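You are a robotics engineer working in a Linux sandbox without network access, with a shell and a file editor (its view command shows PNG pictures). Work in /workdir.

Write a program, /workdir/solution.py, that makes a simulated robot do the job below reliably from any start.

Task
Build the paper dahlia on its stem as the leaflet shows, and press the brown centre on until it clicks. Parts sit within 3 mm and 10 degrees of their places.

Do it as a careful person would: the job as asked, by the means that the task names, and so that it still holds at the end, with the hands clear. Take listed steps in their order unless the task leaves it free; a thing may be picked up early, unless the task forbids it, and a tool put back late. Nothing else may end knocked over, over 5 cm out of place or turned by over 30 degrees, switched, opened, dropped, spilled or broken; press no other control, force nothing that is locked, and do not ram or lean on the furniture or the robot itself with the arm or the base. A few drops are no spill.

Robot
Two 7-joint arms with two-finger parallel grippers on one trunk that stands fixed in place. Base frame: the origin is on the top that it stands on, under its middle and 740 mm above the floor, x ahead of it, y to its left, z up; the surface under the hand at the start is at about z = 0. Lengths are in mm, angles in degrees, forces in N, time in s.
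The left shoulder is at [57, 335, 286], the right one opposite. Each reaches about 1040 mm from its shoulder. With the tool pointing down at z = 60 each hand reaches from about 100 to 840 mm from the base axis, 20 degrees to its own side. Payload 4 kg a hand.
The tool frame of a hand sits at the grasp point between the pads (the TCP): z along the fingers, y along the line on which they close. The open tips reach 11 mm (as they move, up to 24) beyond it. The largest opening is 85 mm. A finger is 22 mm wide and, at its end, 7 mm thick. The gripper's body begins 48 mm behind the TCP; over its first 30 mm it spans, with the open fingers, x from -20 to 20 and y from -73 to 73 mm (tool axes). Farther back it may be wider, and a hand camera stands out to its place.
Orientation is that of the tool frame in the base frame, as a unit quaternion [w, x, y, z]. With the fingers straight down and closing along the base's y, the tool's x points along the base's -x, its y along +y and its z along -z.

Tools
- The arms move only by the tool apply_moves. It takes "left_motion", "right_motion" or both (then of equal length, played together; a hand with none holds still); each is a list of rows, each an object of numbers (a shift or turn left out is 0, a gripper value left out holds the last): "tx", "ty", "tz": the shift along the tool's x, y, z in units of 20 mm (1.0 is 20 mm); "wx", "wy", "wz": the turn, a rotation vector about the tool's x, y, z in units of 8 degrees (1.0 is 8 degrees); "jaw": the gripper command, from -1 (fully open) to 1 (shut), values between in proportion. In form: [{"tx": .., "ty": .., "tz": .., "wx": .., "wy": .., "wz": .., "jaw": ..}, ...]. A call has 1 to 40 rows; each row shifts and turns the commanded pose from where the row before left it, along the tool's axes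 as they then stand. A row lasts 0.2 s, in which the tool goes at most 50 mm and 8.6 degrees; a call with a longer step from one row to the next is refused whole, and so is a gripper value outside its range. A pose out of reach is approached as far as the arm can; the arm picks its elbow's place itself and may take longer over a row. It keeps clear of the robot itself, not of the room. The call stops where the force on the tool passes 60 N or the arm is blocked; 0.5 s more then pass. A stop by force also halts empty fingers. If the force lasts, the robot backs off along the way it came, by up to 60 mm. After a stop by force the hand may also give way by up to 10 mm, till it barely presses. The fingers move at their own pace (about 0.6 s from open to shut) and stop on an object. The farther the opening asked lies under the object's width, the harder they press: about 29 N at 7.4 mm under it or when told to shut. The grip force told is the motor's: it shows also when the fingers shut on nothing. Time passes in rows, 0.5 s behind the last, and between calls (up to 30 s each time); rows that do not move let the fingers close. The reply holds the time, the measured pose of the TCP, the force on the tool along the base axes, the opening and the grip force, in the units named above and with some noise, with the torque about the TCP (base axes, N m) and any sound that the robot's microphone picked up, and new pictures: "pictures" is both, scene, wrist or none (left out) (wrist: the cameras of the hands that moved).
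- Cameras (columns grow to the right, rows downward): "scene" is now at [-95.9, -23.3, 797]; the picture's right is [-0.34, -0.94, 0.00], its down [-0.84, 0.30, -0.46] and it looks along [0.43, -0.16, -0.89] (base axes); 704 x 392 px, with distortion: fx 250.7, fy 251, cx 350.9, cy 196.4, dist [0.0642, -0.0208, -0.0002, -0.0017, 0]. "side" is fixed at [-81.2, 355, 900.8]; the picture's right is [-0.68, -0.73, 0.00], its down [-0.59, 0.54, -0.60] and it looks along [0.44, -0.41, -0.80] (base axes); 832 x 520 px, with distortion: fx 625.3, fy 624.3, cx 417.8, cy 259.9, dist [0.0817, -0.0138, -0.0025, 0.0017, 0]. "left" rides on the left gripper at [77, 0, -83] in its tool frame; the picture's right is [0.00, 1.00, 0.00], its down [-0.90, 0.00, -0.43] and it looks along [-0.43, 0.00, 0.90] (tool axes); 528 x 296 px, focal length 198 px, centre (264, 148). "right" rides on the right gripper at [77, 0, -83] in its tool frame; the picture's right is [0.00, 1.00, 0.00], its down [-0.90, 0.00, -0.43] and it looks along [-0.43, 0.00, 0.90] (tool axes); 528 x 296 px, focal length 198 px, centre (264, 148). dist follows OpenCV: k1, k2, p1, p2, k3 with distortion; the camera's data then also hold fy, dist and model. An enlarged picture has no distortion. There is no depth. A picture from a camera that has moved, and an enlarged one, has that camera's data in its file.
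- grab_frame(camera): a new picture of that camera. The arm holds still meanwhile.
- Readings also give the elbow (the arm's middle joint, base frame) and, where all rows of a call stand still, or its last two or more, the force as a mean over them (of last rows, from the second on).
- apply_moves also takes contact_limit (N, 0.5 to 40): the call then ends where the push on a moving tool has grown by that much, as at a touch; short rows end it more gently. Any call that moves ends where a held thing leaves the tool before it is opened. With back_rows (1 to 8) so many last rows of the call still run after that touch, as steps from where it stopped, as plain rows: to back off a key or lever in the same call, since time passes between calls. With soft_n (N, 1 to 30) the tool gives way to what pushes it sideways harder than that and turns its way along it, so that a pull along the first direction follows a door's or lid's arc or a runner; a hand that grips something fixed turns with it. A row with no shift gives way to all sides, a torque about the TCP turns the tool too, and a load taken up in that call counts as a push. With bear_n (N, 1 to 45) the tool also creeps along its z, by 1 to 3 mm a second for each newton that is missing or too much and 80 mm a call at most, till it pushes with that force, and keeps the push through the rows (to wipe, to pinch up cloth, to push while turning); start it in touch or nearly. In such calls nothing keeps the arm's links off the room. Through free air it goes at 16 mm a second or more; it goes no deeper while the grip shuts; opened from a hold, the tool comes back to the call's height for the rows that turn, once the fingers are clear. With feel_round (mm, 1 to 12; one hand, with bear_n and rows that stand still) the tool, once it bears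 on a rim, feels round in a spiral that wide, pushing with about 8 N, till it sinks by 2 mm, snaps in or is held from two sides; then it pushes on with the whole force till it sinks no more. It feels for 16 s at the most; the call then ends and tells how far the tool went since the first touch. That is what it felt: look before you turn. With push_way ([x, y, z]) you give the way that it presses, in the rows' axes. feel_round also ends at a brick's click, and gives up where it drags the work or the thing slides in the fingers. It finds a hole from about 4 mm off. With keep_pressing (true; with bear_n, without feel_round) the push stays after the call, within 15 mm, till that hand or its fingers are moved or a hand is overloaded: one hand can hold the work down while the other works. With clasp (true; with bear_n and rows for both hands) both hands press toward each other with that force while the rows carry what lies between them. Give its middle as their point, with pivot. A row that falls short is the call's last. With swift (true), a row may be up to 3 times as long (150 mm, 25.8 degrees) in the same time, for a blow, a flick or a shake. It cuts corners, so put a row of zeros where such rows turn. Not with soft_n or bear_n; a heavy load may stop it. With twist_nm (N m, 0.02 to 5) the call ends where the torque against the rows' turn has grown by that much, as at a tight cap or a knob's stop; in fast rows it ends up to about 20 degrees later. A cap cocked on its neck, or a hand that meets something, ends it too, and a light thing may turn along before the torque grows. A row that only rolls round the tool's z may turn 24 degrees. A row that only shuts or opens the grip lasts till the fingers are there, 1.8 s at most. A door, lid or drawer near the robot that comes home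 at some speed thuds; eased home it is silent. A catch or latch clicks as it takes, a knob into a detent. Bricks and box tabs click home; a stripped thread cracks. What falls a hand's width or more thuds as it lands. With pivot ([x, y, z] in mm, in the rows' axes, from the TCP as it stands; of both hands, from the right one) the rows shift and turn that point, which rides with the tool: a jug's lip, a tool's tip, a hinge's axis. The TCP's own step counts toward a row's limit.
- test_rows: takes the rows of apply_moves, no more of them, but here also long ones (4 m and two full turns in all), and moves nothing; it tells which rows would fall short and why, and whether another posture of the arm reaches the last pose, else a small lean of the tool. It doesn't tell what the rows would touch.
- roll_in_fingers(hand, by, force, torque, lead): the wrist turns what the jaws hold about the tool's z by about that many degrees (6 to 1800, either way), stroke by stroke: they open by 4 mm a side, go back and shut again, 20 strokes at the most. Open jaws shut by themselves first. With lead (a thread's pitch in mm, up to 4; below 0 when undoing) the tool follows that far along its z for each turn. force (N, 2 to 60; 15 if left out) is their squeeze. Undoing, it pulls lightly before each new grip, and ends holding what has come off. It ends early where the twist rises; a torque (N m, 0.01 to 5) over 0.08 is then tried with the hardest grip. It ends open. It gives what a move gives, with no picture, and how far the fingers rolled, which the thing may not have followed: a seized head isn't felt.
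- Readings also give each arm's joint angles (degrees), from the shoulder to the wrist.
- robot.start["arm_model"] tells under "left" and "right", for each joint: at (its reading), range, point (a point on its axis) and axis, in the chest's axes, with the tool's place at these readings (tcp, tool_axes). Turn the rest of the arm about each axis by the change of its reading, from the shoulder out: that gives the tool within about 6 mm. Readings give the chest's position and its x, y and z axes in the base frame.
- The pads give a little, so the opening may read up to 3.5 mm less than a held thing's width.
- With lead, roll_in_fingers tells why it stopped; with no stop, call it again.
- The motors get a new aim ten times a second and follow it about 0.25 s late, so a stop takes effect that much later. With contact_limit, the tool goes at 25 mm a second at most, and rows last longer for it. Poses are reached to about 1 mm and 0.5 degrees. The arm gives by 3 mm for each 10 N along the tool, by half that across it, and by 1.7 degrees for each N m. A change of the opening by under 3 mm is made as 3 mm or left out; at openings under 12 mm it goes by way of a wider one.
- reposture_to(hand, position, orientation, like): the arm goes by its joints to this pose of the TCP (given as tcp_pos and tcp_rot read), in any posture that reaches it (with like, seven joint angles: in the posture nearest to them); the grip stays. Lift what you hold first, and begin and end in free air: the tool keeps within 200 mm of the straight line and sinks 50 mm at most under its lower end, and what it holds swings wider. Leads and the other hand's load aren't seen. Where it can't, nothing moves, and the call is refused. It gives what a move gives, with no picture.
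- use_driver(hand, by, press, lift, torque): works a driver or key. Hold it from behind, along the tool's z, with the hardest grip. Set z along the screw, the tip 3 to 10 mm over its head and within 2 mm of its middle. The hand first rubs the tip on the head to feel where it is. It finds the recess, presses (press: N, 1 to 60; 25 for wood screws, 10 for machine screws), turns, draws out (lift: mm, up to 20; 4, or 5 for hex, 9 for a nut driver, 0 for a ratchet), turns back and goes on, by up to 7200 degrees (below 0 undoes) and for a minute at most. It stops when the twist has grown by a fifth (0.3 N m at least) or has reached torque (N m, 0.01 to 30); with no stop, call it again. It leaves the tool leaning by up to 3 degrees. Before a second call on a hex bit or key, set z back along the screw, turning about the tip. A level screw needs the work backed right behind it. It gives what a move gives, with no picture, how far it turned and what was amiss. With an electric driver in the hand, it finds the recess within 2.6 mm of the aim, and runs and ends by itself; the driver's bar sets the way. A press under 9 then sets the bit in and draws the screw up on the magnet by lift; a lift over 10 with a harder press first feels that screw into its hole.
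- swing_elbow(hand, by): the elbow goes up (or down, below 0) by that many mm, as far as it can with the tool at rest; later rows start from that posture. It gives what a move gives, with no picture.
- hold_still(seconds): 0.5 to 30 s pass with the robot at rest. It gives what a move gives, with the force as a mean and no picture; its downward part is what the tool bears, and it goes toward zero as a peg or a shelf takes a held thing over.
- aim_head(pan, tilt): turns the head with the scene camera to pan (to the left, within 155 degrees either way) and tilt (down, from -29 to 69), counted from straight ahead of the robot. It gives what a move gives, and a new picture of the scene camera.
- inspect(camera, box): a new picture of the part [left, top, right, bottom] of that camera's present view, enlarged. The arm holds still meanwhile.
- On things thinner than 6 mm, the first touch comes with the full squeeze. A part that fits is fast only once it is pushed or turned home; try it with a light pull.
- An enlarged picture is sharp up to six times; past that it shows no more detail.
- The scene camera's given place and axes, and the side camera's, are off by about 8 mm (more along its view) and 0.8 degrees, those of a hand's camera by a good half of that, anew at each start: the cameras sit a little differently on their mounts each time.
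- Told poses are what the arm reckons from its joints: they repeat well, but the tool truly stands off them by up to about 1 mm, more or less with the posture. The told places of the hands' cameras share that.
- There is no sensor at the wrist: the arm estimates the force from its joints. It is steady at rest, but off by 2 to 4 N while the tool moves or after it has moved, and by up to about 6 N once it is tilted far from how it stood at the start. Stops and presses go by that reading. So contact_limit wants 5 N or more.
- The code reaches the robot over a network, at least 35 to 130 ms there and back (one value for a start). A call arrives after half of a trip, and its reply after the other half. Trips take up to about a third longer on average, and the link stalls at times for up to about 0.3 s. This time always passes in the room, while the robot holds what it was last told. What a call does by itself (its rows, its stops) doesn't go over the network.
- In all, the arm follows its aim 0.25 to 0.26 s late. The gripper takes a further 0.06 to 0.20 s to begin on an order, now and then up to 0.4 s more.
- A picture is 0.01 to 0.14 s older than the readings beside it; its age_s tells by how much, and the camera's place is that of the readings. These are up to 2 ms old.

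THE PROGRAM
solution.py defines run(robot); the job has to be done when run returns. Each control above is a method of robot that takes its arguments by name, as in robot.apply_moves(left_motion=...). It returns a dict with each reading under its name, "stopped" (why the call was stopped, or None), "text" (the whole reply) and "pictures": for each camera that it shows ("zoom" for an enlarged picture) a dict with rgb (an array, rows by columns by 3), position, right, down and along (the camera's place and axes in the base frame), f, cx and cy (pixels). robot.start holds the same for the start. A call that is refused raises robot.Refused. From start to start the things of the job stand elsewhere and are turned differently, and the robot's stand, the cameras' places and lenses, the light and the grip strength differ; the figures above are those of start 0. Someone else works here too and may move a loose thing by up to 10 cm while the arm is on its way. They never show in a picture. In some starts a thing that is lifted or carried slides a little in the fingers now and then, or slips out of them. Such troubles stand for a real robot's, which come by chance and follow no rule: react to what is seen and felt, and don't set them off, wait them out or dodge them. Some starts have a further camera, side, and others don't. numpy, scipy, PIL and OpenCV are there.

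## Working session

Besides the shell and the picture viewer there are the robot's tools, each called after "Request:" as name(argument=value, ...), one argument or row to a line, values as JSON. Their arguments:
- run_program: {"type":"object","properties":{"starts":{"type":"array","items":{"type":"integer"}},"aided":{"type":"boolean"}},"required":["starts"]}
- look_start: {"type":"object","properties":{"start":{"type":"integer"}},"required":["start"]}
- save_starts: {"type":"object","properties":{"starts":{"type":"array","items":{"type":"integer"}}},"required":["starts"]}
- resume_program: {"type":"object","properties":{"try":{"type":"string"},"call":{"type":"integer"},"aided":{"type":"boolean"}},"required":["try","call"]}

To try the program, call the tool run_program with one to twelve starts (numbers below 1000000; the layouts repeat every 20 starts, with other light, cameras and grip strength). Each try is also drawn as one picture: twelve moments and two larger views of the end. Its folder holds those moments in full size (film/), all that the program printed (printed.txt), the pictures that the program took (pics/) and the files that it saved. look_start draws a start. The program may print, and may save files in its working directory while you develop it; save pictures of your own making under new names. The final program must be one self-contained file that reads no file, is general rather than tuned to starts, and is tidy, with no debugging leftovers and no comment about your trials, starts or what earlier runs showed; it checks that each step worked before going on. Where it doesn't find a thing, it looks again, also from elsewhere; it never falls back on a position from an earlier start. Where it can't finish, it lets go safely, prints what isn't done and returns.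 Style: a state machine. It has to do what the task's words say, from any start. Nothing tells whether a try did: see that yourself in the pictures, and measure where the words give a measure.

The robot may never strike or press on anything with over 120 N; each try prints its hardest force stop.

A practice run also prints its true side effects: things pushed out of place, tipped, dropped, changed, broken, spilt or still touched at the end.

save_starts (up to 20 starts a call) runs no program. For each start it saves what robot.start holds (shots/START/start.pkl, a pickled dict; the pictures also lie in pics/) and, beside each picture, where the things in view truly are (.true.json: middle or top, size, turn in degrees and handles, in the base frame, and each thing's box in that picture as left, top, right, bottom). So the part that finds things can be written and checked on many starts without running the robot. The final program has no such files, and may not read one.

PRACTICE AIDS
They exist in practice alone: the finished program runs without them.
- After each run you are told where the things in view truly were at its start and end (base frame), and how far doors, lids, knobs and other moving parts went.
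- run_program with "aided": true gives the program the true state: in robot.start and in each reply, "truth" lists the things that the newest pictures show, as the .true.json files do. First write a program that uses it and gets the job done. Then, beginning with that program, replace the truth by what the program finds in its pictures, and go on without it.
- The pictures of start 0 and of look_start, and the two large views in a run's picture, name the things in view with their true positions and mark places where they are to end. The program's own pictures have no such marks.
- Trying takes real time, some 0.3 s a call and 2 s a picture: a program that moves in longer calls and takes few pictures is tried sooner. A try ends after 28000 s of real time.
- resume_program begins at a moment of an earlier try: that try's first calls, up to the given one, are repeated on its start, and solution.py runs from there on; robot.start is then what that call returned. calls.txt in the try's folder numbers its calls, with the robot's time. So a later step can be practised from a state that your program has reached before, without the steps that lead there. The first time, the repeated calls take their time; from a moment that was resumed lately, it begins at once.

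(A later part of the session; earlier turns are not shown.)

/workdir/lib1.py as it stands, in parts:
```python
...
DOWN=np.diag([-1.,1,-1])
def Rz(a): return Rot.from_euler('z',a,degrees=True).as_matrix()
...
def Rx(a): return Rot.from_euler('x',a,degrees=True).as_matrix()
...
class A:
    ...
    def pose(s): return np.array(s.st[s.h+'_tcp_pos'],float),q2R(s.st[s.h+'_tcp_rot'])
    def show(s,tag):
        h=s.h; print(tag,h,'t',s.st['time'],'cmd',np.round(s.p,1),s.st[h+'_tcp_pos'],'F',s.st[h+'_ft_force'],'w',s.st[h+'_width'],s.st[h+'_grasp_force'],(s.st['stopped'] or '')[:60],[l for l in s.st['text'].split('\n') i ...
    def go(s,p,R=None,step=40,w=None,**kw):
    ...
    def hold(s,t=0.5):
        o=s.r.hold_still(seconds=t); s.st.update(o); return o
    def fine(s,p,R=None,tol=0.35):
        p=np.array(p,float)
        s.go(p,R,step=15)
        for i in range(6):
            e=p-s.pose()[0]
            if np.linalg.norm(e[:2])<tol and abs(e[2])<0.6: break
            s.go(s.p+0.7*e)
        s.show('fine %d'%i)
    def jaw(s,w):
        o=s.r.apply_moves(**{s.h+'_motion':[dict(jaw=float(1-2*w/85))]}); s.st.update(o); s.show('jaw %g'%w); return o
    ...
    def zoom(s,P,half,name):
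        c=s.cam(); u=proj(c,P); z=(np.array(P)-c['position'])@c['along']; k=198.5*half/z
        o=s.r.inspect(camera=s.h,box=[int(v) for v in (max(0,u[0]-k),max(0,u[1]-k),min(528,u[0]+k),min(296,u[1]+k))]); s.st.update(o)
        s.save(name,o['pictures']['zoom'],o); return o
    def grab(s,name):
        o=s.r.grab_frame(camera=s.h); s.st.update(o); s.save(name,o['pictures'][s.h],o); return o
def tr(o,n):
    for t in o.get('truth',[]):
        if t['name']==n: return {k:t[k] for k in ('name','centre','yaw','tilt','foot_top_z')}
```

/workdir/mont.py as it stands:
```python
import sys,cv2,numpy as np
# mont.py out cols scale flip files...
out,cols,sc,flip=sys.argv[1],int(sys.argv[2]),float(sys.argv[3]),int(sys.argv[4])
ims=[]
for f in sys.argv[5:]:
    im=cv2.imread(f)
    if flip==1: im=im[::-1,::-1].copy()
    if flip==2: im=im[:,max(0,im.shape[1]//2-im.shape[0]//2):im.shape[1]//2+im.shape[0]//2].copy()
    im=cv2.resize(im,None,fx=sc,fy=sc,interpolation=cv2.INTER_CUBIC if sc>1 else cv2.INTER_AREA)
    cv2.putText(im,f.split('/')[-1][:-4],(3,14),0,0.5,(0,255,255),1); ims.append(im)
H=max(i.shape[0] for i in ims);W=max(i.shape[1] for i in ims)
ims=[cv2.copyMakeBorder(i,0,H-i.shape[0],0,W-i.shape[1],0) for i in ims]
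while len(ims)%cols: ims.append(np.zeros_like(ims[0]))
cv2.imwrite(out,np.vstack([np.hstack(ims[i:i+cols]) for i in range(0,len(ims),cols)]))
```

Request:
run_program(
  starts=[6],
  aided=true,
)

```text
start 6: the program ran to its end; ended at 212 s after 175 calls; force stops 0; side effects: none; picture: runs/008_start6/film.png
truly, at the start (base frame, mm): calyx middle [265.0, -187.0, 14.0], turned -172.0 degrees; largest petal ring middle [415.0, 152.0, 16.0], turned -90.0 degrees; large petal ring middle [455.0, -208.0, 20.0], turned -91.0 degrees; medium petal ring middle [246.0, 319.0, 24.0], turned -18.0 degrees; small petal ring middle [233.0, 115.0, 25.0], turned -34.0 degrees; stamen ring middle [240.0, -317.0, 21.0], turned -132.0 degrees; flower centre middle [477.0, 304.0, 23.0], turned -37.0 degrees; dahlia leaflet middle [641.0, -57.0, 133.0], turned -89.0 degrees; dahlia stem stand middle [315.0, -25.0, 86.0], turned -90.0 degrees; dahlia project board middle [360.0, -25.0, 5.0], turned -90.0 degrees
truly, at the end (base frame, mm): calyx middle [315.0, -24.0, 99.0], turned -150.0 degrees; largest petal ring middle [315.0, -28.0, 110.0], turned -85.0 degrees; large petal ring middle [413.0, -147.0, 20.0], turned -111.0 degrees; medium petal ring middle [246.0, 319.0, 24.0], turned -18.0 degrees; small petal ring middle [315.0, -25.0, 130.0], turned -37.0 degrees; stamen ring middle [240.0, -317.0, 21.0], turned -132.0 degrees; flower centre middle [477.0, 304.0, 23.0], turned -37.0 degrees; dahlia stem stand middle [315.0, -25.0, 86.0], turned -90.0 degrees; dahlia project board middle [360.0, -25.0, 5.0], turned -90.0 degrees; dahlia leaflet middle [641.0, -57.0, 133.0], turned -89.0 degrees
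 164.0]}
!! right t 181.2 cmd [ 241.7 -316.7  124.7] [241.7, -316.7, 124.7] F [0.2, -1.2, 1.2] w 22.9 0.2  []
!! right t 182.1 cmd [ 243.  -316.7  120.1] [243.0, -316.7, 120.1] F [0.7, -0.3, 1.4] w 22.9 0.0  []
!! right t 182.9 cmd [ 244.4 -316.5  117.1] [244.4, -316.5, 117.1] F [-0.9, -0.6, 1.3] w 22.9 0.0  []
!! right t 183.7 cmd [ 245.8 -316.5  114.3] [245.8, -316.5, 114.3] F [-0.4, 0.3, 0.9] w 22.9 0.1  []
!! right t 184.4 cmd [ 245.7 -316.5  111.7] [245.7, -316.5, 111.7] F [-0.9, -0.2, 0.7] w 22.9 0.0  []
!! right t 185.2 cmd [ 246.4 -316.7  109. ] [246.4, -316.7, 109.0] F [-0.9, -1.1, 0.7] w 22.9 0.2  []
!! right t 186.0 cmd [ 247.5 -316.3  107.2] [247.5, -316.3, 107.2] F [-0.9, 0.2, 0.6] w 22.9 0.0  []
!! right t 186.7 cmd [ 247.4 -316.4  105.1] [247.4, -316.4, 105.1] F [-0.5, 0.1, 1.0] w 22.9 0.0  []
fine 5 right t 186.7 cmd [ 247.4 -316.4  105.1] [247.4, -316.4, 105.1] F [-0.5, 0.1, 1.0] w 22.9 0.0  []
!! right t 189.9 cmd [ 249.7 -316.2   95.1] [249.7, -316.2, 95.1] F [-0.3, -0.3, 1.8] w 22.9 0.0  []
down right t 189.9 cmd [ 249.7 -316.2   95.1] [249.7, -316.2, 95.1] F [-0.3, -0.3, 1.8] w 22.9 0.0  []
jaw 10 right t 190.9 cmd [ 249.7 -316.2   95.1] [249.9, -316.6, 95.2] F [-0.6, -0.6, 2.3] w 9.9 0.2  []
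!! right t 191.7 cmd [ 249.7 -316.5   94.1] [249.7, -316.5, 94.1] F [-0.8, 0.1, 2.1] w 9.9 0.1  []
fine 4 right t 200.9 cmd [314.6 -25.7 197.7] [314.9, -25.3, 196.8] F [1.1, 0.4, 1.4] w 9.9 0.1  []
{'name': 'stamen ring', 'centre': [240.0, -317.0, 21.0], 'yaw': -132.0, 'tilt': 0, 'foot_top_z': [9.0, 33.0]}
in right t 205.6 cmd [315. -25. 178.] [315.7, -24.8, 177.1] F [1.1, -1.1, 2.2] w 9.9 0.0  []
{'name': 'stamen ring', 'centre': [240.0, -317.0, 21.0], 'yaw': -132.0, 'tilt': 0, 'foot_top_z': [9.0, 33.0]} {'name': 'dahlia stem stand', 'centre': [315.0, -25.0, 86.0], 'yaw': -90.0, 'tilt': 0, 'foot_top_z': [9.0, 164.0]}
seat right t 207.2 cmd [315. -25. 168.] [315.3, -24.8, 167.0] F [0.5, 0.1, 0.4] w 9.9 0.1  []
{'name': 'stamen ring', 'centre': [240.0, -317.0, 21.0], 'yaw': -132.0, 'tilt': 0, 'foot_top_z': [9.0, 33.0]} {'name': 'dahlia stem stand', 'centre': [315.0, -25.0, 86.0], 'yaw': -90.0, 'tilt': 0, 'foot_top_z': [9.0, 164.0]}
jaw 26 right t 208.3 cmd [315. -25. 168.] [315.2, -24.9, 167.0] F [0.8, 0.0, 0.4] w 26.1 0.1  []
{'name': 'stamen ring', 'centre': [240.0, -317.0, 21.0], 'yaw': -132.0, 'tilt': 0, 'foot_top_z': [9.0, 33.0]} {'name': 'dahlia stem stand', 'centre': [315.0, -25.0, 86.0], 'yaw': -90.0, 'tilt': 0, 'foot_top_z': [9.0, 164.0]}
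```

```bash
cd /workdir; R=$(ls -d runs/* | tail -1); cut -c1-250 $R/printed.txt; python3 mont.py pics/a.png 6 1 2 $R/?_*.png
```

```text
fine 2 right t 8.8 cmd [ 264.8 -186.4   46.6] [265.2, -186.9, 46.5] F [-0.3, -0.3, 2.3] w 30.4 0.0  []
down right t 10.8 cmd [ 265. -187.   37.] [265.4, -187.6, 37.3] F [0.6, -0.6, 1.6] w 30.4 0.0  []
jaw 10 right t 12.1 cmd [ 265. -187.   37.] [265.4, -187.8, 37.6] F [0.3, -0.3, 1.1] w 19.1 41.6  []
fine 2 right t 19.4 cmd [314.7 -24.7 197.3] [314.7, -25.0, 197.3] F [0.7, -1.7, 0.8] w 19.1 42.0  []
{'name': 'calyx', 'centre': [315.0, -24.0, 174.0], 'yaw': -150.0, 'tilt': 2, 'foot_top_z': [167.0, 181.0]}
in right t 24.0 cmd [315. -25. 178.] [314.9, -25.6, 177.4] F [0.1, 0.1, 1.1] w 19.1 42.1  []
{'name': 'calyx', 'centre': [315.0, -25.0, 154.0], 'yaw': -150.0, 'tilt': 2, 'foot_top_z': [147.0, 161.0]} {'name': 'dahlia stem stand', 'centre': [315.0, -25.0, 86.0], 'yaw': -90.0, 'tilt': 0, 'foot_top_z': [9.0, 164.0]}
!! right t 30.7 cmd [315.  -25.3 122.1] [315.0, -25.3, 122.1] F [1.0, 0.1, 3.7] w 19.1 41.9 stopped in row 30 (right hand): the force on the tool change []
seat right t 30.7 cmd [315.  -25.3 122.1] [315.0, -25.3, 122.1] F [1.0, 0.1, 3.7] w 19.1 41.9 stopped in row 30 (right hand): the force on the tool change []
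{'name': 'calyx', 'centre': [315.0, -24.0, 99.0], 'yaw': -150.0, 'tilt': 1, 'foot_top_z': [93.0, 105.0]} {'name': 'dahlia stem stand', 'centre': [315.0, -25.0, 86.0], 'yaw': -90.0, 'tilt': 0, 'foot_top_z': [9.0, 164.0]}
jaw 26 right t 31.8 cmd [315.  -25.3 122.1] [315.1, -25.2, 122.2] F [0.9, 0.3, 3.1] w 26.1 0.0  []
{'name': 'calyx', 'centre': [315.0, -24.0, 99.0], 'yaw': -150.0, 'tilt': 0, 'foot_top_z': [94.0, 104.0]} {'name': 'dahlia stem stand', 'centre': [315.0, -25.0, 86.0], 'yaw': -90.0, 'tilt': 0, 'foot_top_z': [9.0, 164.0]}
fine 5 left t 45.0 cmd [415.2 155.   46.6] [414.7, 154.1, 46.1] F [0.5, -0.1, 1.1] w 30.4 0.2  []
down left t 47.0 cmd [415. 155.  37.] [415.2, 154.2, 37.2] F [0.6, 0.3, 2.0] w 30.4 0.2  []
jaw 10 left t 48.4 cmd [415. 155.  37.] [415.3, 154.6, 37.4] F [-0.1, 0.0, 4.4] w 19.1 32.8  []
fine 2 left t 55.8 cmd [314.8 -24.4 196.9] [314.9, -24.7, 197.1] F [-0.4, -0.9, 1.0] w 19.1 32.7  []
{'name': 'largest petal ring', 'centre': [315.0, -28.0, 175.0], 'yaw': -89.0, 'tilt': 0, 'foot_top_z': [168.0, 182.0]}
in left t 60.2 cmd [315. -25. 178.] [315.0, -24.2, 178.0] F [1.6, -1.4, 1.7] w 19.1 32.2  []
{'name': 'largest petal ring', 'centre': [315.0, -27.0, 156.0], 'yaw': -89.0, 'tilt': 0, 'foot_top_z': [149.0, 163.0]} {'name': 'dahlia stem stand', 'centre': [315.0, -25.0, 86.0], 'yaw': -90.0, 'tilt': 0, 'foot_top_z': [9.0, 164.0]}
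!! left t 66.0 cmd [314.8 -24.6 132.4] [314.8, -24.6, 132.4] F [-0.2, 0.3, 2.0] w 18.8 31.8 stopped in row 25 (left hand): the force on the tool changed []
seat left t 66.0 cmd [314.8 -24.6 132.4] [314.8, -24.6, 132.4] F [-0.2, 0.3, 2.0] w 18.8 31.8 stopped in row 25 (left hand): the force on the tool changed []
{'name': 'largest petal ring', 'centre': [315.0, -28.0, 111.0], 'yaw': -86.0, 'tilt': 0, 'foot_top_z': [104.0, 117.0]} {'name': 'dahlia stem stand', 'centre': [315.0, -25.0, 86.0], 'yaw': -90.0, 'tilt': 0, 'foot_top_z': [9.0, 164.0]}
jaw 26 left t 67.0 cmd [314.8 -24.6 132.4] [314.9, -24.6, 132.3] F [-0.2, 0.0, 1.6] w 25.5 0.0  []
{'name': 'largest petal ring', 'centre': [315.0, -28.0, 111.0], 'yaw': -85.0, 'tilt': 0, 'foot_top_z': [104.0, 117.0]} {'name': 'dahlia stem stand', 'centre': [315.0, -25.0, 86.0], 'yaw': -90.0, 'tilt': 0, 'foot_top_z': [9.0, 164.0]}
fine 5 right t 80.0 cmd [ 454.  -206.1   46.5] [454.6, -205.2, 47.2] F [0.6, 0.5, 0.4] w 29.9 0.1  []
down right t 81.9 cmd [ 455.  -205.5   37. ] [455.5, -205.1, 37.3] F [0.9, 0.3, 1.5] w 29.9 0.0  []
jaw 10 right t 83.0 cmd [ 455.  -205.5   37. ] [455.5, -205.1, 37.2] F [0.7, 0.3, 1.5] w 9.9 0.0  []
fine 5 right t 93.4 cmd [314.6 -24.8 196.4] [315.5, -24.4, 196.8] F [-0.4, -0.3, 0.7] w 9.9 0.2  []
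{'name': 'large petal ring', 'centre': [413.0, -147.0, 20.0], 'yaw': -111.0, 'tilt': 0, 'foot_top_z': [9.0, 31.0]}
in right t 97.8 cmd [315. -25. 178.] [315.1, -24.7, 177.9] F [-0.2, -1.6, 2.3] w 9.9 0.0  []
{'name': 'large petal ring', 'centre': [413.0, -147.0, 20.0], 'yaw': -111.0, 'tilt': 0, 'foot_top_z': [9.0, 31.0]} {'name': 'dahlia stem stand', 'centre': [315.0, -25.0, 86.0], 'yaw': -90.0, 'tilt': 0, 'foot_top_z': [9.0, 164.0]}
seat right t 102.5 cmd [315. -25. 138.] [315.4, -24.7, 138.2] F [-0.8, -1.0, -0.1] w 9.9 0.2  []
{'name': 'large petal ring', 'centre': [413.0, -147.0, 20.0], 'yaw': -111.0, 'tilt': 0, 'foot_top_z': [9.0, 31.0]} {'name': 'dahlia stem stand', 'centre': [315.0, -25.0, 86.0], 'yaw': -90.0, 'tilt': 0, 'foot_top_z': [9.0, 164.0]}
jaw 26 right t 103.7 cmd [315. -25. 138.] [315.4, -24.7, 138.1] F [-0.9, -0.9, -0.1] w 26.1 0.1  []
{'name': 'large petal ring', 'centre': [413.0, -147.0, 20.0], 'yaw': -111.0, 'tilt': 0, 'foot_top_z': [9.0, 31.0]} {'name': 'dahlia stem stand', 'centre': [315.0, -25.0, 86.0], 'yaw': -90.0, 'tilt': 0, 'foot_top_z': [9.0, 164.0]}
!! left t 112.0 cmd [246.9 318.3 117.5] [246.9, 318.3, 117.5] F [0.2, -0.4, 0.4] w 29.6 0.0  []
!! left t 112.9 cmd [249.3 318.7 111.9] [249.3, 318.7, 111.9] F [-0.8, 0.0, 0.9] w 29.6 0.0  []
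!! left t 113.7 cmd [249.9 318.8 109.3] [249.9, 318.8, 109.3] F [-0.5, -0.5, 0.5] w 29.6 0.1  []
!! left t 114.5 cmd [250.7 318.8 105.8] [250.7, 318.8, 105.8] F [-0.5, -0.5, 1.4] w 29.6 0.0  []
!! left t 115.2 cmd [251.1 317.8 103. ] [251.1, 317.8, 103.0] F [1.1, 0.3, 1.7] w 29.6 0.1  []
!! left t 116.0 cmd [252.3 319.  100. ] [252.3, 319.0, 100.0] F [-0.5, 0.3, 1.5] w 29.6 0.1  []
!! left t 116.7 cmd [253.3 317.7  97.9] [253.3, 317.7, 97.9] F [0.2, 0.1, 1.8] w 29.6 0.0  []
!! left t 117.5 cmd [253.1 318.4  94.7] [253.1, 318.4, 94.7] F [0.0, -1.1, 1.2] w 29.6 0.1  []
fine 5 left t 117.5 cmd [253.1 318.4  94.7] [253.1, 318.4, 94.7] F [0.0, -1.1, 1.2] w 29.6 0.1  []
!! left t 119.1 cmd [254.6 318.4  90. ] [254.6, 318.4, 90.0] F [-0.1, 0.3, 1.3] w 29.6 0.1  []
down left t 119.1 cmd [254.6 318.4  90. ] [254.6, 318.4, 90.0] F [-0.1, 0.3, 1.3] w 29.6 0.1  []
jaw 10 left t 120.3 cmd [254.6 318.4  90. ] [254.5, 318.4, 89.9] F [0.0, 0.2, 1.3] w 9.6 0.1  []
!! left t 121.1 cmd [253.3 318.4  88.7] [253.3, 318.4, 88.7] F [0.1, 0.0, 1.3] w 9.6 0.1  []
fine 5 left t 129.9 cmd [313.5 -24.8 198.1] [315.3, -25.0, 196.4] F [-0.3, 0.2, 1.3] w 9.6 0.2  []
{'name': 'medium petal ring', 'centre': [246.0, 319.0, 24.0], 'yaw': -18.0, 'tilt': 0, 'foot_top_z': [9.0, 39.0]}
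in left t 134.8 cmd [315. -25. 178.] [316.4, -24.4, 175.8] F [-0.3, -0.6, 1.3] w 9.6 0.0  []
{'name': 'medium petal ring', 'centre': [246.0, 319.0, 24.0], 'yaw': -18.0, 'tilt': 0, 'foot_top_z': [9.0, 39.0]} {'name': 'dahlia stem stand', 'centre': [315.0, -25.0, 86.0], 'yaw': -90.0, 'tilt': 0, 'foot_top_z': [9.0, 164.0]}
seat left t 138.4 cmd [315. -25. 148.] [317.1, -24.1, 145.3] F [1.0, -0.3, 2.4] w 9.6 0.1  []
{'name': 'medium petal ring', 'centre': [246.0, 319.0, 24.0], 'yaw': -18.0, 'tilt': 0, 'foot_top_z': [9.0, 39.0]} {'name': 'dahlia stem stand', 'centre': [315.0, -25.0, 86.0], 'yaw': -90.0, 'tilt': 0, 'foot_top_z': [9.0, 164.0]}
jaw 26 left t 139.5 cmd [315. -25. 148.] [317.0, -24.1, 145.1] F [1.1, -0.3, 2.4] w 26.4 0.1  []
{'name': 'medium petal ring', 'centre': [246.0, 319.0, 24.0], 'yaw': -18.0, 'tilt': 0, 'foot_top_z': [9.0, 39.0]} {'name': 'dahlia stem stand', 'centre': [315.0, -25.0, 86.0], 'yaw': -90.0, 'tilt': 0, 'foot_top_z': [9.0, 164.0]}
fine 5 left t 154.0 cmd [232.1 114.6  48.5] [232.4, 116.0, 47.3] F [0.5, -0.3, 0.2] w 30.4 0.1  []
!! left t 156.1 cmd [233.4 115.8  39.3] [233.4, 115.8, 39.3] F [-0.2, 0.2, 2.7] w 30.4 0.1 stopped in row 7 (left hand): the force on the tool changed  []
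down left t 156.1 cmd [233.4 115.8  39.3] [233.4, 115.8, 39.3] F [-0.2, 0.2, 2.7] w 30.4 0.1 stopped in row 7 (left hand): the force on the tool changed  []
jaw 10 left t 157.5 cmd [233.4 115.8  39.3] [233.4, 115.9, 39.3] F [-0.1, 0.1, 1.9] w 19.1 33.0  []
fine 1 left t 163.9 cmd [315.1 -24.4 197.5] [314.8, -25.0, 196.8] F [0.4, 0.2, 0.8] w 19.1 33.2  []
{'name': 'small petal ring', 'centre': [314.0, -26.0, 183.0], 'yaw': -31.0, 'tilt': 0, 'foot_top_z': [166.0, 199.0]}
in left t 168.6 cmd [315. -25. 178.] [315.0, -24.7, 177.1] F [0.0, -0.8, 1.0] w 18.8 32.1  []
{'name': 'small petal ring', 'centre': [315.0, -25.0, 163.0], 'yaw': -35.0, 'tilt': 0, 'foot_top_z': [147.0, 179.0]} {'name': 'dahlia stem stand', 'centre': [315.0, -25.0, 86.0], 'yaw': -90.0, 'tilt': 0, 'foot_top_z': [9.0, 164.0]}
seat left t 171.2 cmd [315. -25. 158.] [315.2, -24.5, 156.2] F [0.3, -0.9, 1.2] w 18.8 32.1  []
{'name': 'small petal ring', 'centre': [315.0, -25.0, 142.0], 'yaw': -35.0, 'tilt': 0, 'foot_top_z': [126.0, 159.0]} {'name': 'dahlia stem stand', 'centre': [315.0, -25.0, 86.0], 'yaw': -90.0, 'tilt': 0, 'foot_top_z': [9.0, 164.0]}
jaw 26 left t 172.7 cmd [315. -25. 158.] [315.2, -24.6, 156.7] F [0.7, 0.1, 0.2] w 25.5 0.0  []
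{'name': 'small petal ring', 'centre': [315.0, -25.0, 130.0], 'yaw': -37.0, 'tilt': 0, 'foot_top_z': [114.0, 146.0]} {'name': 'dahlia stem stand', 'centre': [315.0, -25.0, 86.0], 'yaw': -90.0, 'tilt': 0, 'foot_top_z': [9.0, 164.0]}
!! right t 181.2 cmd [ 241.7 -316.7  124.7] [241.7, -316.7, 124.7] F [0.2, -1.2, 1.2] w 22.9 0.2  []
!! right t 182.1 cmd [ 243.  -316.7  120.1] [243.0, -316.7, 120.1] F [0.7, -0.3, 1.4] w 22.9 0.0  []
!! right t 182.9 cmd [ 244.4 -316.5  117.1] [244.4, -316.5, 117.1] F [-0.9, -0.6, 1.3] w 22.9 0.0  []
!! right t 183.7 cmd [ 245.8 -316.5  114.3] [245.8, -316.5, 114.3] F [-0.4, 0.3, 0.9] w 22.9 0.1  []
!! right t 184.4 cmd [ 245.7 -316.5  111.7] [245.7, -316.5, 111.7] F [-0.9, -0.2, 0.7] w 22.9 0.0  []
!! right t 185.2 cmd [ 246.4 -316.7  109. ] [246.4, -316.7, 109.0] F [-0.9, -1.1, 0.7] w 22.9 0.2  []
!! right t 186.0 cmd [ 247.5 -316.3  107.2] [247.5, -316.3, 107.2] F [-0.9, 0.2, 0.6] w 22.9 0.0  []
!! right t 186.7 cmd [ 247.4 -316.4  105.1] [247.4, -316.4, 105.1] F [-0.5, 0.1, 1.0] w 22.9 0.0  []
fine 5 right t 186.7 cmd [ 247.4 -316.4  105.1] [247.4, -316.4, 105.1] F [-0.5, 0.1, 1.0] w 22.9 0.0  []
!! right t 189.9 cmd [ 249.7 -316.2   95.1] [249.7, -316.2, 95.1] F [-0.3, -0.3, 1.8] w 22.9 0.0  []
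down right t 189.9 cmd [ 249.7 -316.2   95.1] [249.7, -316.2, 95.1] F [-0.3, -0.3, 1.8] w 22.9 0.0  []
jaw 10 right t 190.9 cmd [ 249.7 -316.2   95.1] [249.9, -316.6, 95.2] F [-0.6, -0.6, 2.3] w 9.9 0.2  []
!! right t 191.7 cmd [ 249.7 -316.5   94.1] [249.7, -316.5, 94.1] F [-0.8, 0.1, 2.1] w 9.9 0.1  []
fine 4 right t 200.9 cmd [314.6 -25.7 197.7] [314.9, -25.3, 196.8] F [1.1, 0.4, 1.4] w 9.9 0.1  []
{'name': 'stamen ring', 'centre': [240.0, -317.0, 21.0], 'yaw': -132.0, 'tilt': 0, 'foot_top_z': [9.0, 33.0]}
in right t 205.6 cmd [315. -25. 178.] [315.7, -24.8, 177.1] F [1.1, -1.1, 2.2] w 9.9 0.0  []
{'name': 'stamen ring', 'centre': [240.0, -317.0, 21.0], 'yaw': -132.0, 'tilt': 0, 'foot_top_z': [9.0, 33.0]} {'name': 'dahlia stem stand', 'centre': [315.0, -25.0, 86.0], 'yaw': -90.0, 'tilt': 0, 'foot_top_z': [9.0, 164.0]}
seat right t 207.2 cmd [315. -25. 168.] [315.3, -24.8, 167.0] F [0.5, 0.1, 0.4] w 9.9 0.1  []
{'name': 'stamen ring', 'centre': [240.0, -317.0, 21.0], 'yaw': -132.0, 'tilt': 0, 'foot_top_z': [9.0, 33.0]} {'name': 'dahlia stem stand', 'centre': [315.0, -25.0, 86.0], 'yaw': -90.0, 'tilt': 0, 'foot_top_z': [9.0, 164.0]}
jaw 26 right t 208.3 cmd [315. -25. 168.] [315.2, -24.9, 167.0] F [0.8, 0.0, 0.4] w 26.1 0.1  []
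{'name': 'stamen ring', 'centre': [240.0, -317.0, 21.0], 'yaw': -132.0, 'tilt': 0, 'foot_top_z': [9.0, 33.0]} {'name': 'dahlia stem stand', 'centre': [315.0, -25.0, 86.0], 'yaw': -90.0, 'tilt': 0, 'foot_top_z': [9.0, 164.0]}
```

View /workdir/pics/a.png

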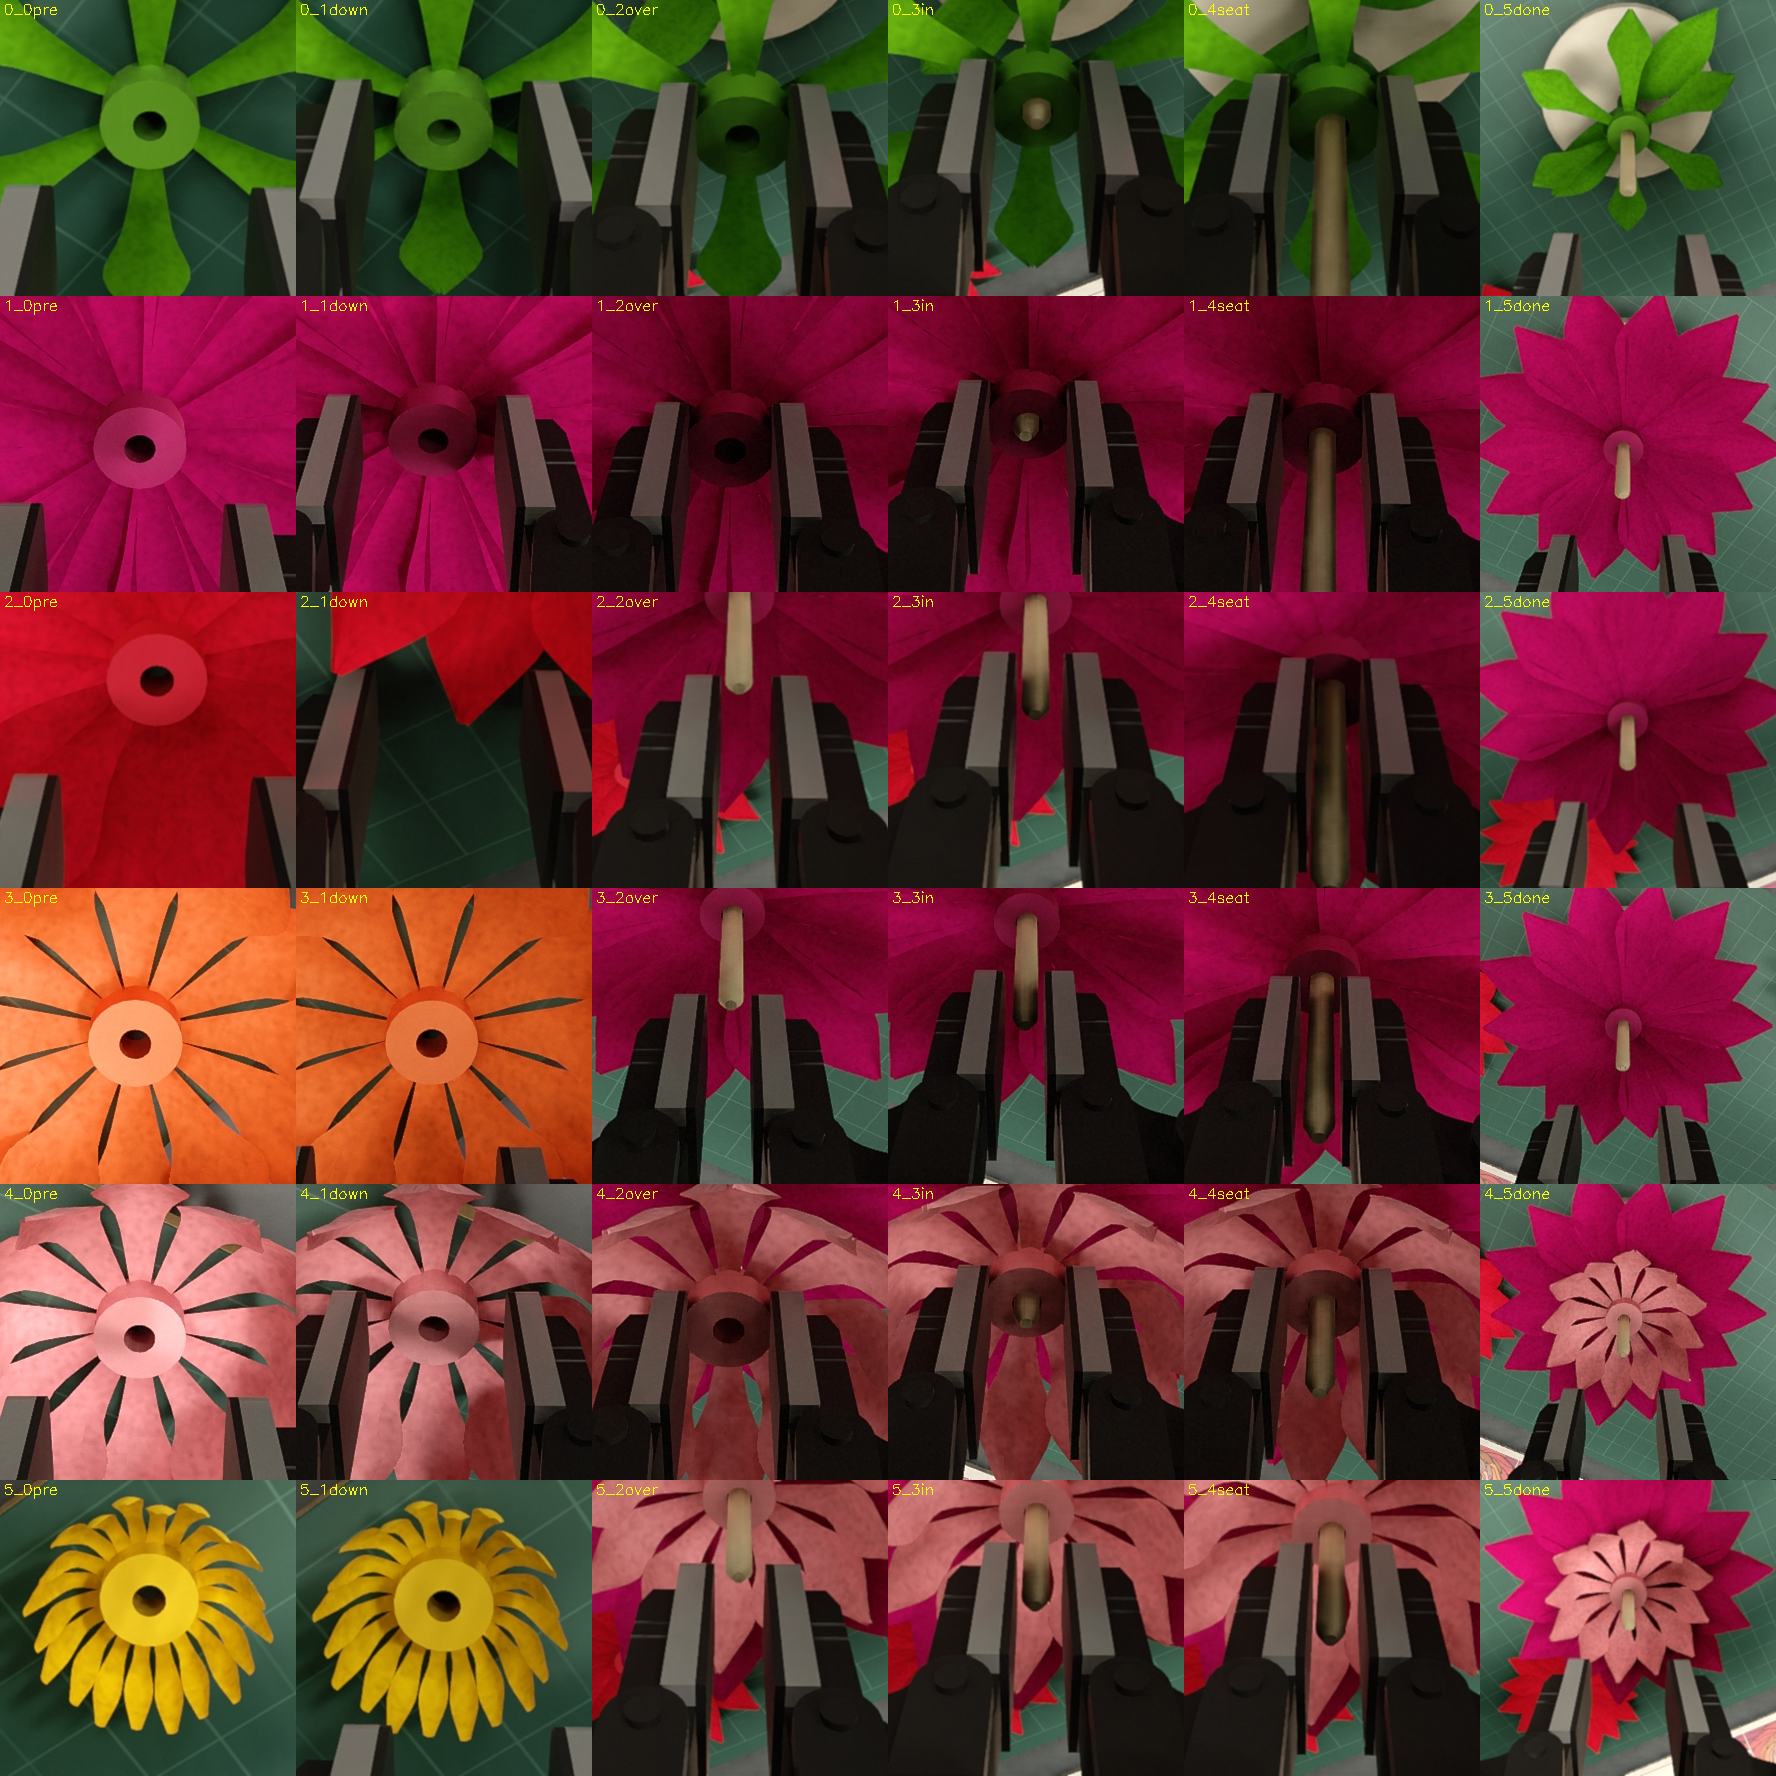

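```bash
cd /workdir; cat lib1.py > solution.py; cat >> solution.py <<'E'
def run(robot):
    st=dict(robot.start); L=A(robot,'left',st); Rr=A(robot,'right',st)
    T={t['name']:t for t in robot.start['truth']}
    S=np.array(T['dahlia stem stand']['centre'],float)
    L.go([380,250,280],DOWN); Rr.go([380,-300,280],DOWN)
    print(robot.test_rows(right_motion=[dict(tx=7.,tz=2.),dict(tz=10.),dict(wz=-15.)]))
    print(robot.test_rows(right_motion=[dict(tx=12.,tz=2.),dict(tz=10.)])['text'])
    parts=[('calyx',60,0,Rr),('largest petal ring',360/7,3,L),('large petal ring',360/7,2.5,Rr),('medium petal ring',60,0,Rr),('small petal ring',60,0,L),('stamen ring',36,0,L),('flower centre',1,0,L)]
    for k,(n,per,off,a) in enumerate(parts):
        base=30 if a is L else -30
        if k==3: L.go([420,480,350],Rz(60)@DOWN); base=0
        if k==4: L.go([380,250,280],Rz(30)@DOWN)
        if k==5: Rr.go([420,-480,350],Rz(-60)@DOWN); base=0
        t=T[n]
        for it in range(3):
            c=np.array(t['centre'],float); c[:2]-=off*np.array([np.cos(np.radians(t['yaw'])),np.sin(np.radians(t['yaw']))])
            th=(t['yaw']+90+per/2)%per-per/2
            R=Rz(base+th)@DOWN; Rp=Rz(base)@DOWN
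            z0=t['foot_top_z'][0]
            if it==0: a.go([c[0],c[1],230],R,w=26 if k<5 else 22 if k==5 else 36)
            a.go([c[0],c[1],z0+60],R); a.hold(1)
            o=a.zoom([c[0],c[1],z0+10],30,f'{k}_0pre'); t2=tr(o,n)
            if t2['centre']==t['centre']: break
            t=t2
        zg=28
        if k==5:
            a.fine([c[0],c[1],z0+52])
            a.go([c[0],c[1],z0+24+4],step=1.5,contact_limit=5); a.show('inside')
            a.zoom([c[0],c[1],z0+10],30,f'{k}_1inside')
            a.go([c[0],c[1],z0+60]); a.jaw(60); zg=21+12
        if k==6: zg=24+13
        a.fine([c[0],c[1],z0+zg+10])
        a.go([c[0],c[1],z0+zg],step=1.5,contact_limit=5); a.show('down')
        zg=a.pose()[0][2]-z0
        if k==5:
            for w in (52,48,45,42): 
                a.jaw(w)
                if st['left_grasp_force']>5: break
        else: a.jaw(10 if k<5 else 15)
        a.go([c[0],c[1],z0+70],step=10)
        a.go([c[0],c[1],240])
        a.go([S[0],S[1],240],Rp)
        a.fine([S[0],S[1],164+zg+5])
        o=a.zoom([S[0],S[1],175],30,f'{k}_2over'); print(tr(o,n))
        a.go([S[0],S[1],94+10*k+zg-3],step=1.5,contact_limit=8); a.show('seat')
        o=a.zoom([S[0],S[1],104+10*k],30,f'{k}_4seat'); print(tr(o,n),tr(o,'dahlia stem stand'))
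        if k==6:
            for F in (10,15,20,25,30):
                o=robot.apply_moves(left_motion=[dict(tz=0.)]*5,bear_n=F); st.update(o); a.p,a.R=a.pose(); a.show('bear %d'%F); print(o['text'].split('\n')[-3:], [kk for kk in o])
                o=a.zoom([S[0],S[1],104+10*k],30,f'{k}_4b{F}'); print(tr(o,n),tr(o,'dahlia stem stand'))
        a.jaw(26 if k<5 else 54 if k==5 else 30)
        a.go([S[0],S[1],240],step=15)
        o=a.zoom([S[0],S[1],104+10*k],70,f'{k}_5done'); print(tr(o,n),tr(o,'dahlia stem stand'))
        a.go([380,250 if a is L else -300,260],Rz(30 if a is L else -30)@DOWN)
    L.jaw(5)
    L.go([S[0],S[1]+170,260],DOWN); L.go([S[0],S[1]+170,90],Rx(-50)@DOWN);L.go([S[0],S[1]+90,45])
    L.go([S[0],S[1]+50,45],step=2,contact_limit=15); L.show('push'); print(tr(L.grab('pushed'),'dahlia stem stand'))
E
```

```text
(no output)
```

Request:
run_program(
  starts=[6],
  aided=true,
)

```text
start 6: the program ran to its end; ended at 279 s after 208 calls; force stops 0; side effects: dahlia stem is still touched; picture: runs/009_start6/film.png
truly, at the start (base frame, mm): calyx middle [265.0, -187.0, 14.0], turned -172.0 degrees; largest petal ring middle [415.0, 152.0, 16.0], turned -90.0 degrees; large petal ring middle [455.0, -208.0, 20.0], turned -91.0 degrees; medium petal ring middle [246.0, 319.0, 24.0], turned -18.0 degrees; small petal ring middle [233.0, 115.0, 25.0], turned -34.0 degrees; stamen ring middle [240.0, -317.0, 21.0], turned -132.0 degrees; flower centre middle [477.0, 304.0, 23.0], turned -37.0 degrees; dahlia leaflet middle [641.0, -57.0, 133.0], turned -89.0 degrees; dahlia stem stand middle [315.0, -25.0, 86.0], turned -90.0 degrees; dahlia project board middle [360.0, -25.0, 5.0], turned -90.0 degrees
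truly, at the end (base frame, mm): calyx middle [315.0, -25.0, 99.0], turned -149.0 degrees; largest petal ring middle [316.0, -28.0, 110.0], turned -85.0 degrees; large petal ring middle [315.0, -28.0, 125.0], turned -95.0 degrees; medium petal ring middle [315.0, -25.0, 139.0], turned -24.0 degrees; small petal ring middle [315.0, -25.0, 150.0], turned -31.0 degrees; stamen ring middle [315.0, -25.0, 156.0], turned -135.0 degrees; flower centre middle [315.0, -25.0, 168.0], turned -36.0 degrees; dahlia stem stand middle [315.0, -25.0, 86.0], turned -90.0 degrees; dahlia project board middle [360.0, -25.0, 5.0], turned -90.0 degrees; dahlia leaflet middle [641.0, -57.0, 133.0], turned -89.0 degrees
rce', 'left_ft_torque', 'left_width', 'left_grasp_force', 'left_joint angles', 'left_elbow', 'right_tcp_pos', 'right_tcp_rot', 'right_ft_force', 'right_mean force', 'right_ft_torque', 'right_width', 'right_grasp_force', 'right_joint angles', 'right_elbow', "left joints allow a turn about the tool's z of", 'chest position', 'chest axes', 'head pan, tilt', 'truth', 'pictures']
{'name': 'flower centre', 'centre': [315.0, -25.0, 168.0], 'yaw': -37.0, 'tilt': 0, 'foot_top_z': [155.0, 182.0]} {'name': 'dahlia stem stand', 'centre': [315.0, -25.0, 86.0], 'yaw': -90.0, 'tilt': 0, 'foot_top_z': [9.0, 164.0]}
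bear 30 left t 264.2 cmd [315.2 -25.2 190.5] [315.2, -25.2, 190.5] F [-2.8, 7.1, 30.3] w 24.1 41.4  []
['chest position: [-0.2, -0.1, 285.7]', 'chest axes: [[1.0, 0.0, 0.0003], [0.0, 1.0, -0.0001], [-0.0003, 0.0001, 1.0]]', 'head pan, tilt: [5.0, 61.2]'] ['stopped', 'text', 'time', 'left_tcp_pos', 'left_tcp_rot', 'left_ft_force', 'left_mean force', 'left_ft_torque', 'left_width', 'left_grasp_force', 'left_joint angles', 'left_elbow', 'right_tcp_pos', 'right_tcp_rot', 'right_ft_force', 'right_mean force', 'right_ft_torque', 'right_width', 'right_grasp_force', 'right_joint angles', 'right_elbow', "left joints allow a turn about the tool's z of", 'chest position', 'chest axes', 'head pan, tilt', 'truth', 'pictures']
{'name': 'flower centre', 'centre': [315.0, -25.0, 168.0], 'yaw': -36.0, 'tilt': 0, 'foot_top_z': [155.0, 182.0]} {'name': 'dahlia stem stand', 'centre': [315.0, -25.0, 86.0], 'yaw': -90.0, 'tilt': 0, 'foot_top_z': [9.0, 164.0]}
jaw 30 left t 266.3 cmd [315.2 -25.2 190.5] [315.0, -24.8, 191.0] F [1.5, -0.7, 2.7] w 30.4 0.0  []
!! left t 267.7 cmd [314.8 -24.4 226.5] [314.8, -24.4, 226.5] F [0.5, 0.1, 1.3] w 30.4 0.1  []
{'name': 'flower centre', 'centre': [315.0, -25.0, 168.0], 'yaw': -36.0, 'tilt': 0, 'foot_top_z': [155.0, 182.0]} {'name': 'dahlia stem stand', 'centre': [315.0, -25.0, 86.0], 'yaw': -90.0, 'tilt': 0, 'foot_top_z': [9.0, 164.0]}
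jaw 5 left t 271.1 cmd [380. 250. 260.] [380.7, 250.1, 260.4] F [1.0, -1.1, -0.4] w 5.2 0.0  []
!! left t 279.1 cmd [315.9  47.6  47. ] [315.9, 47.6, 47.0] F [1.6, 2.4, 0.6] w 5.2 0.0 stopped in row 13 (left hand): the force on the tool changed []
push left t 279.1 cmd [315.9  47.6  47. ] [315.9, 47.6, 47.0] F [1.6, 2.4, 0.6] w 5.2 0.0 stopped in row 13 (left hand): the force on the tool changed []
{'name': 'dahlia stem stand', 'centre': [315.0, -25.0, 86.0], 'yaw': -90.0, 'tilt': 0, 'foot_top_z': [9.0, 164.0]}
```

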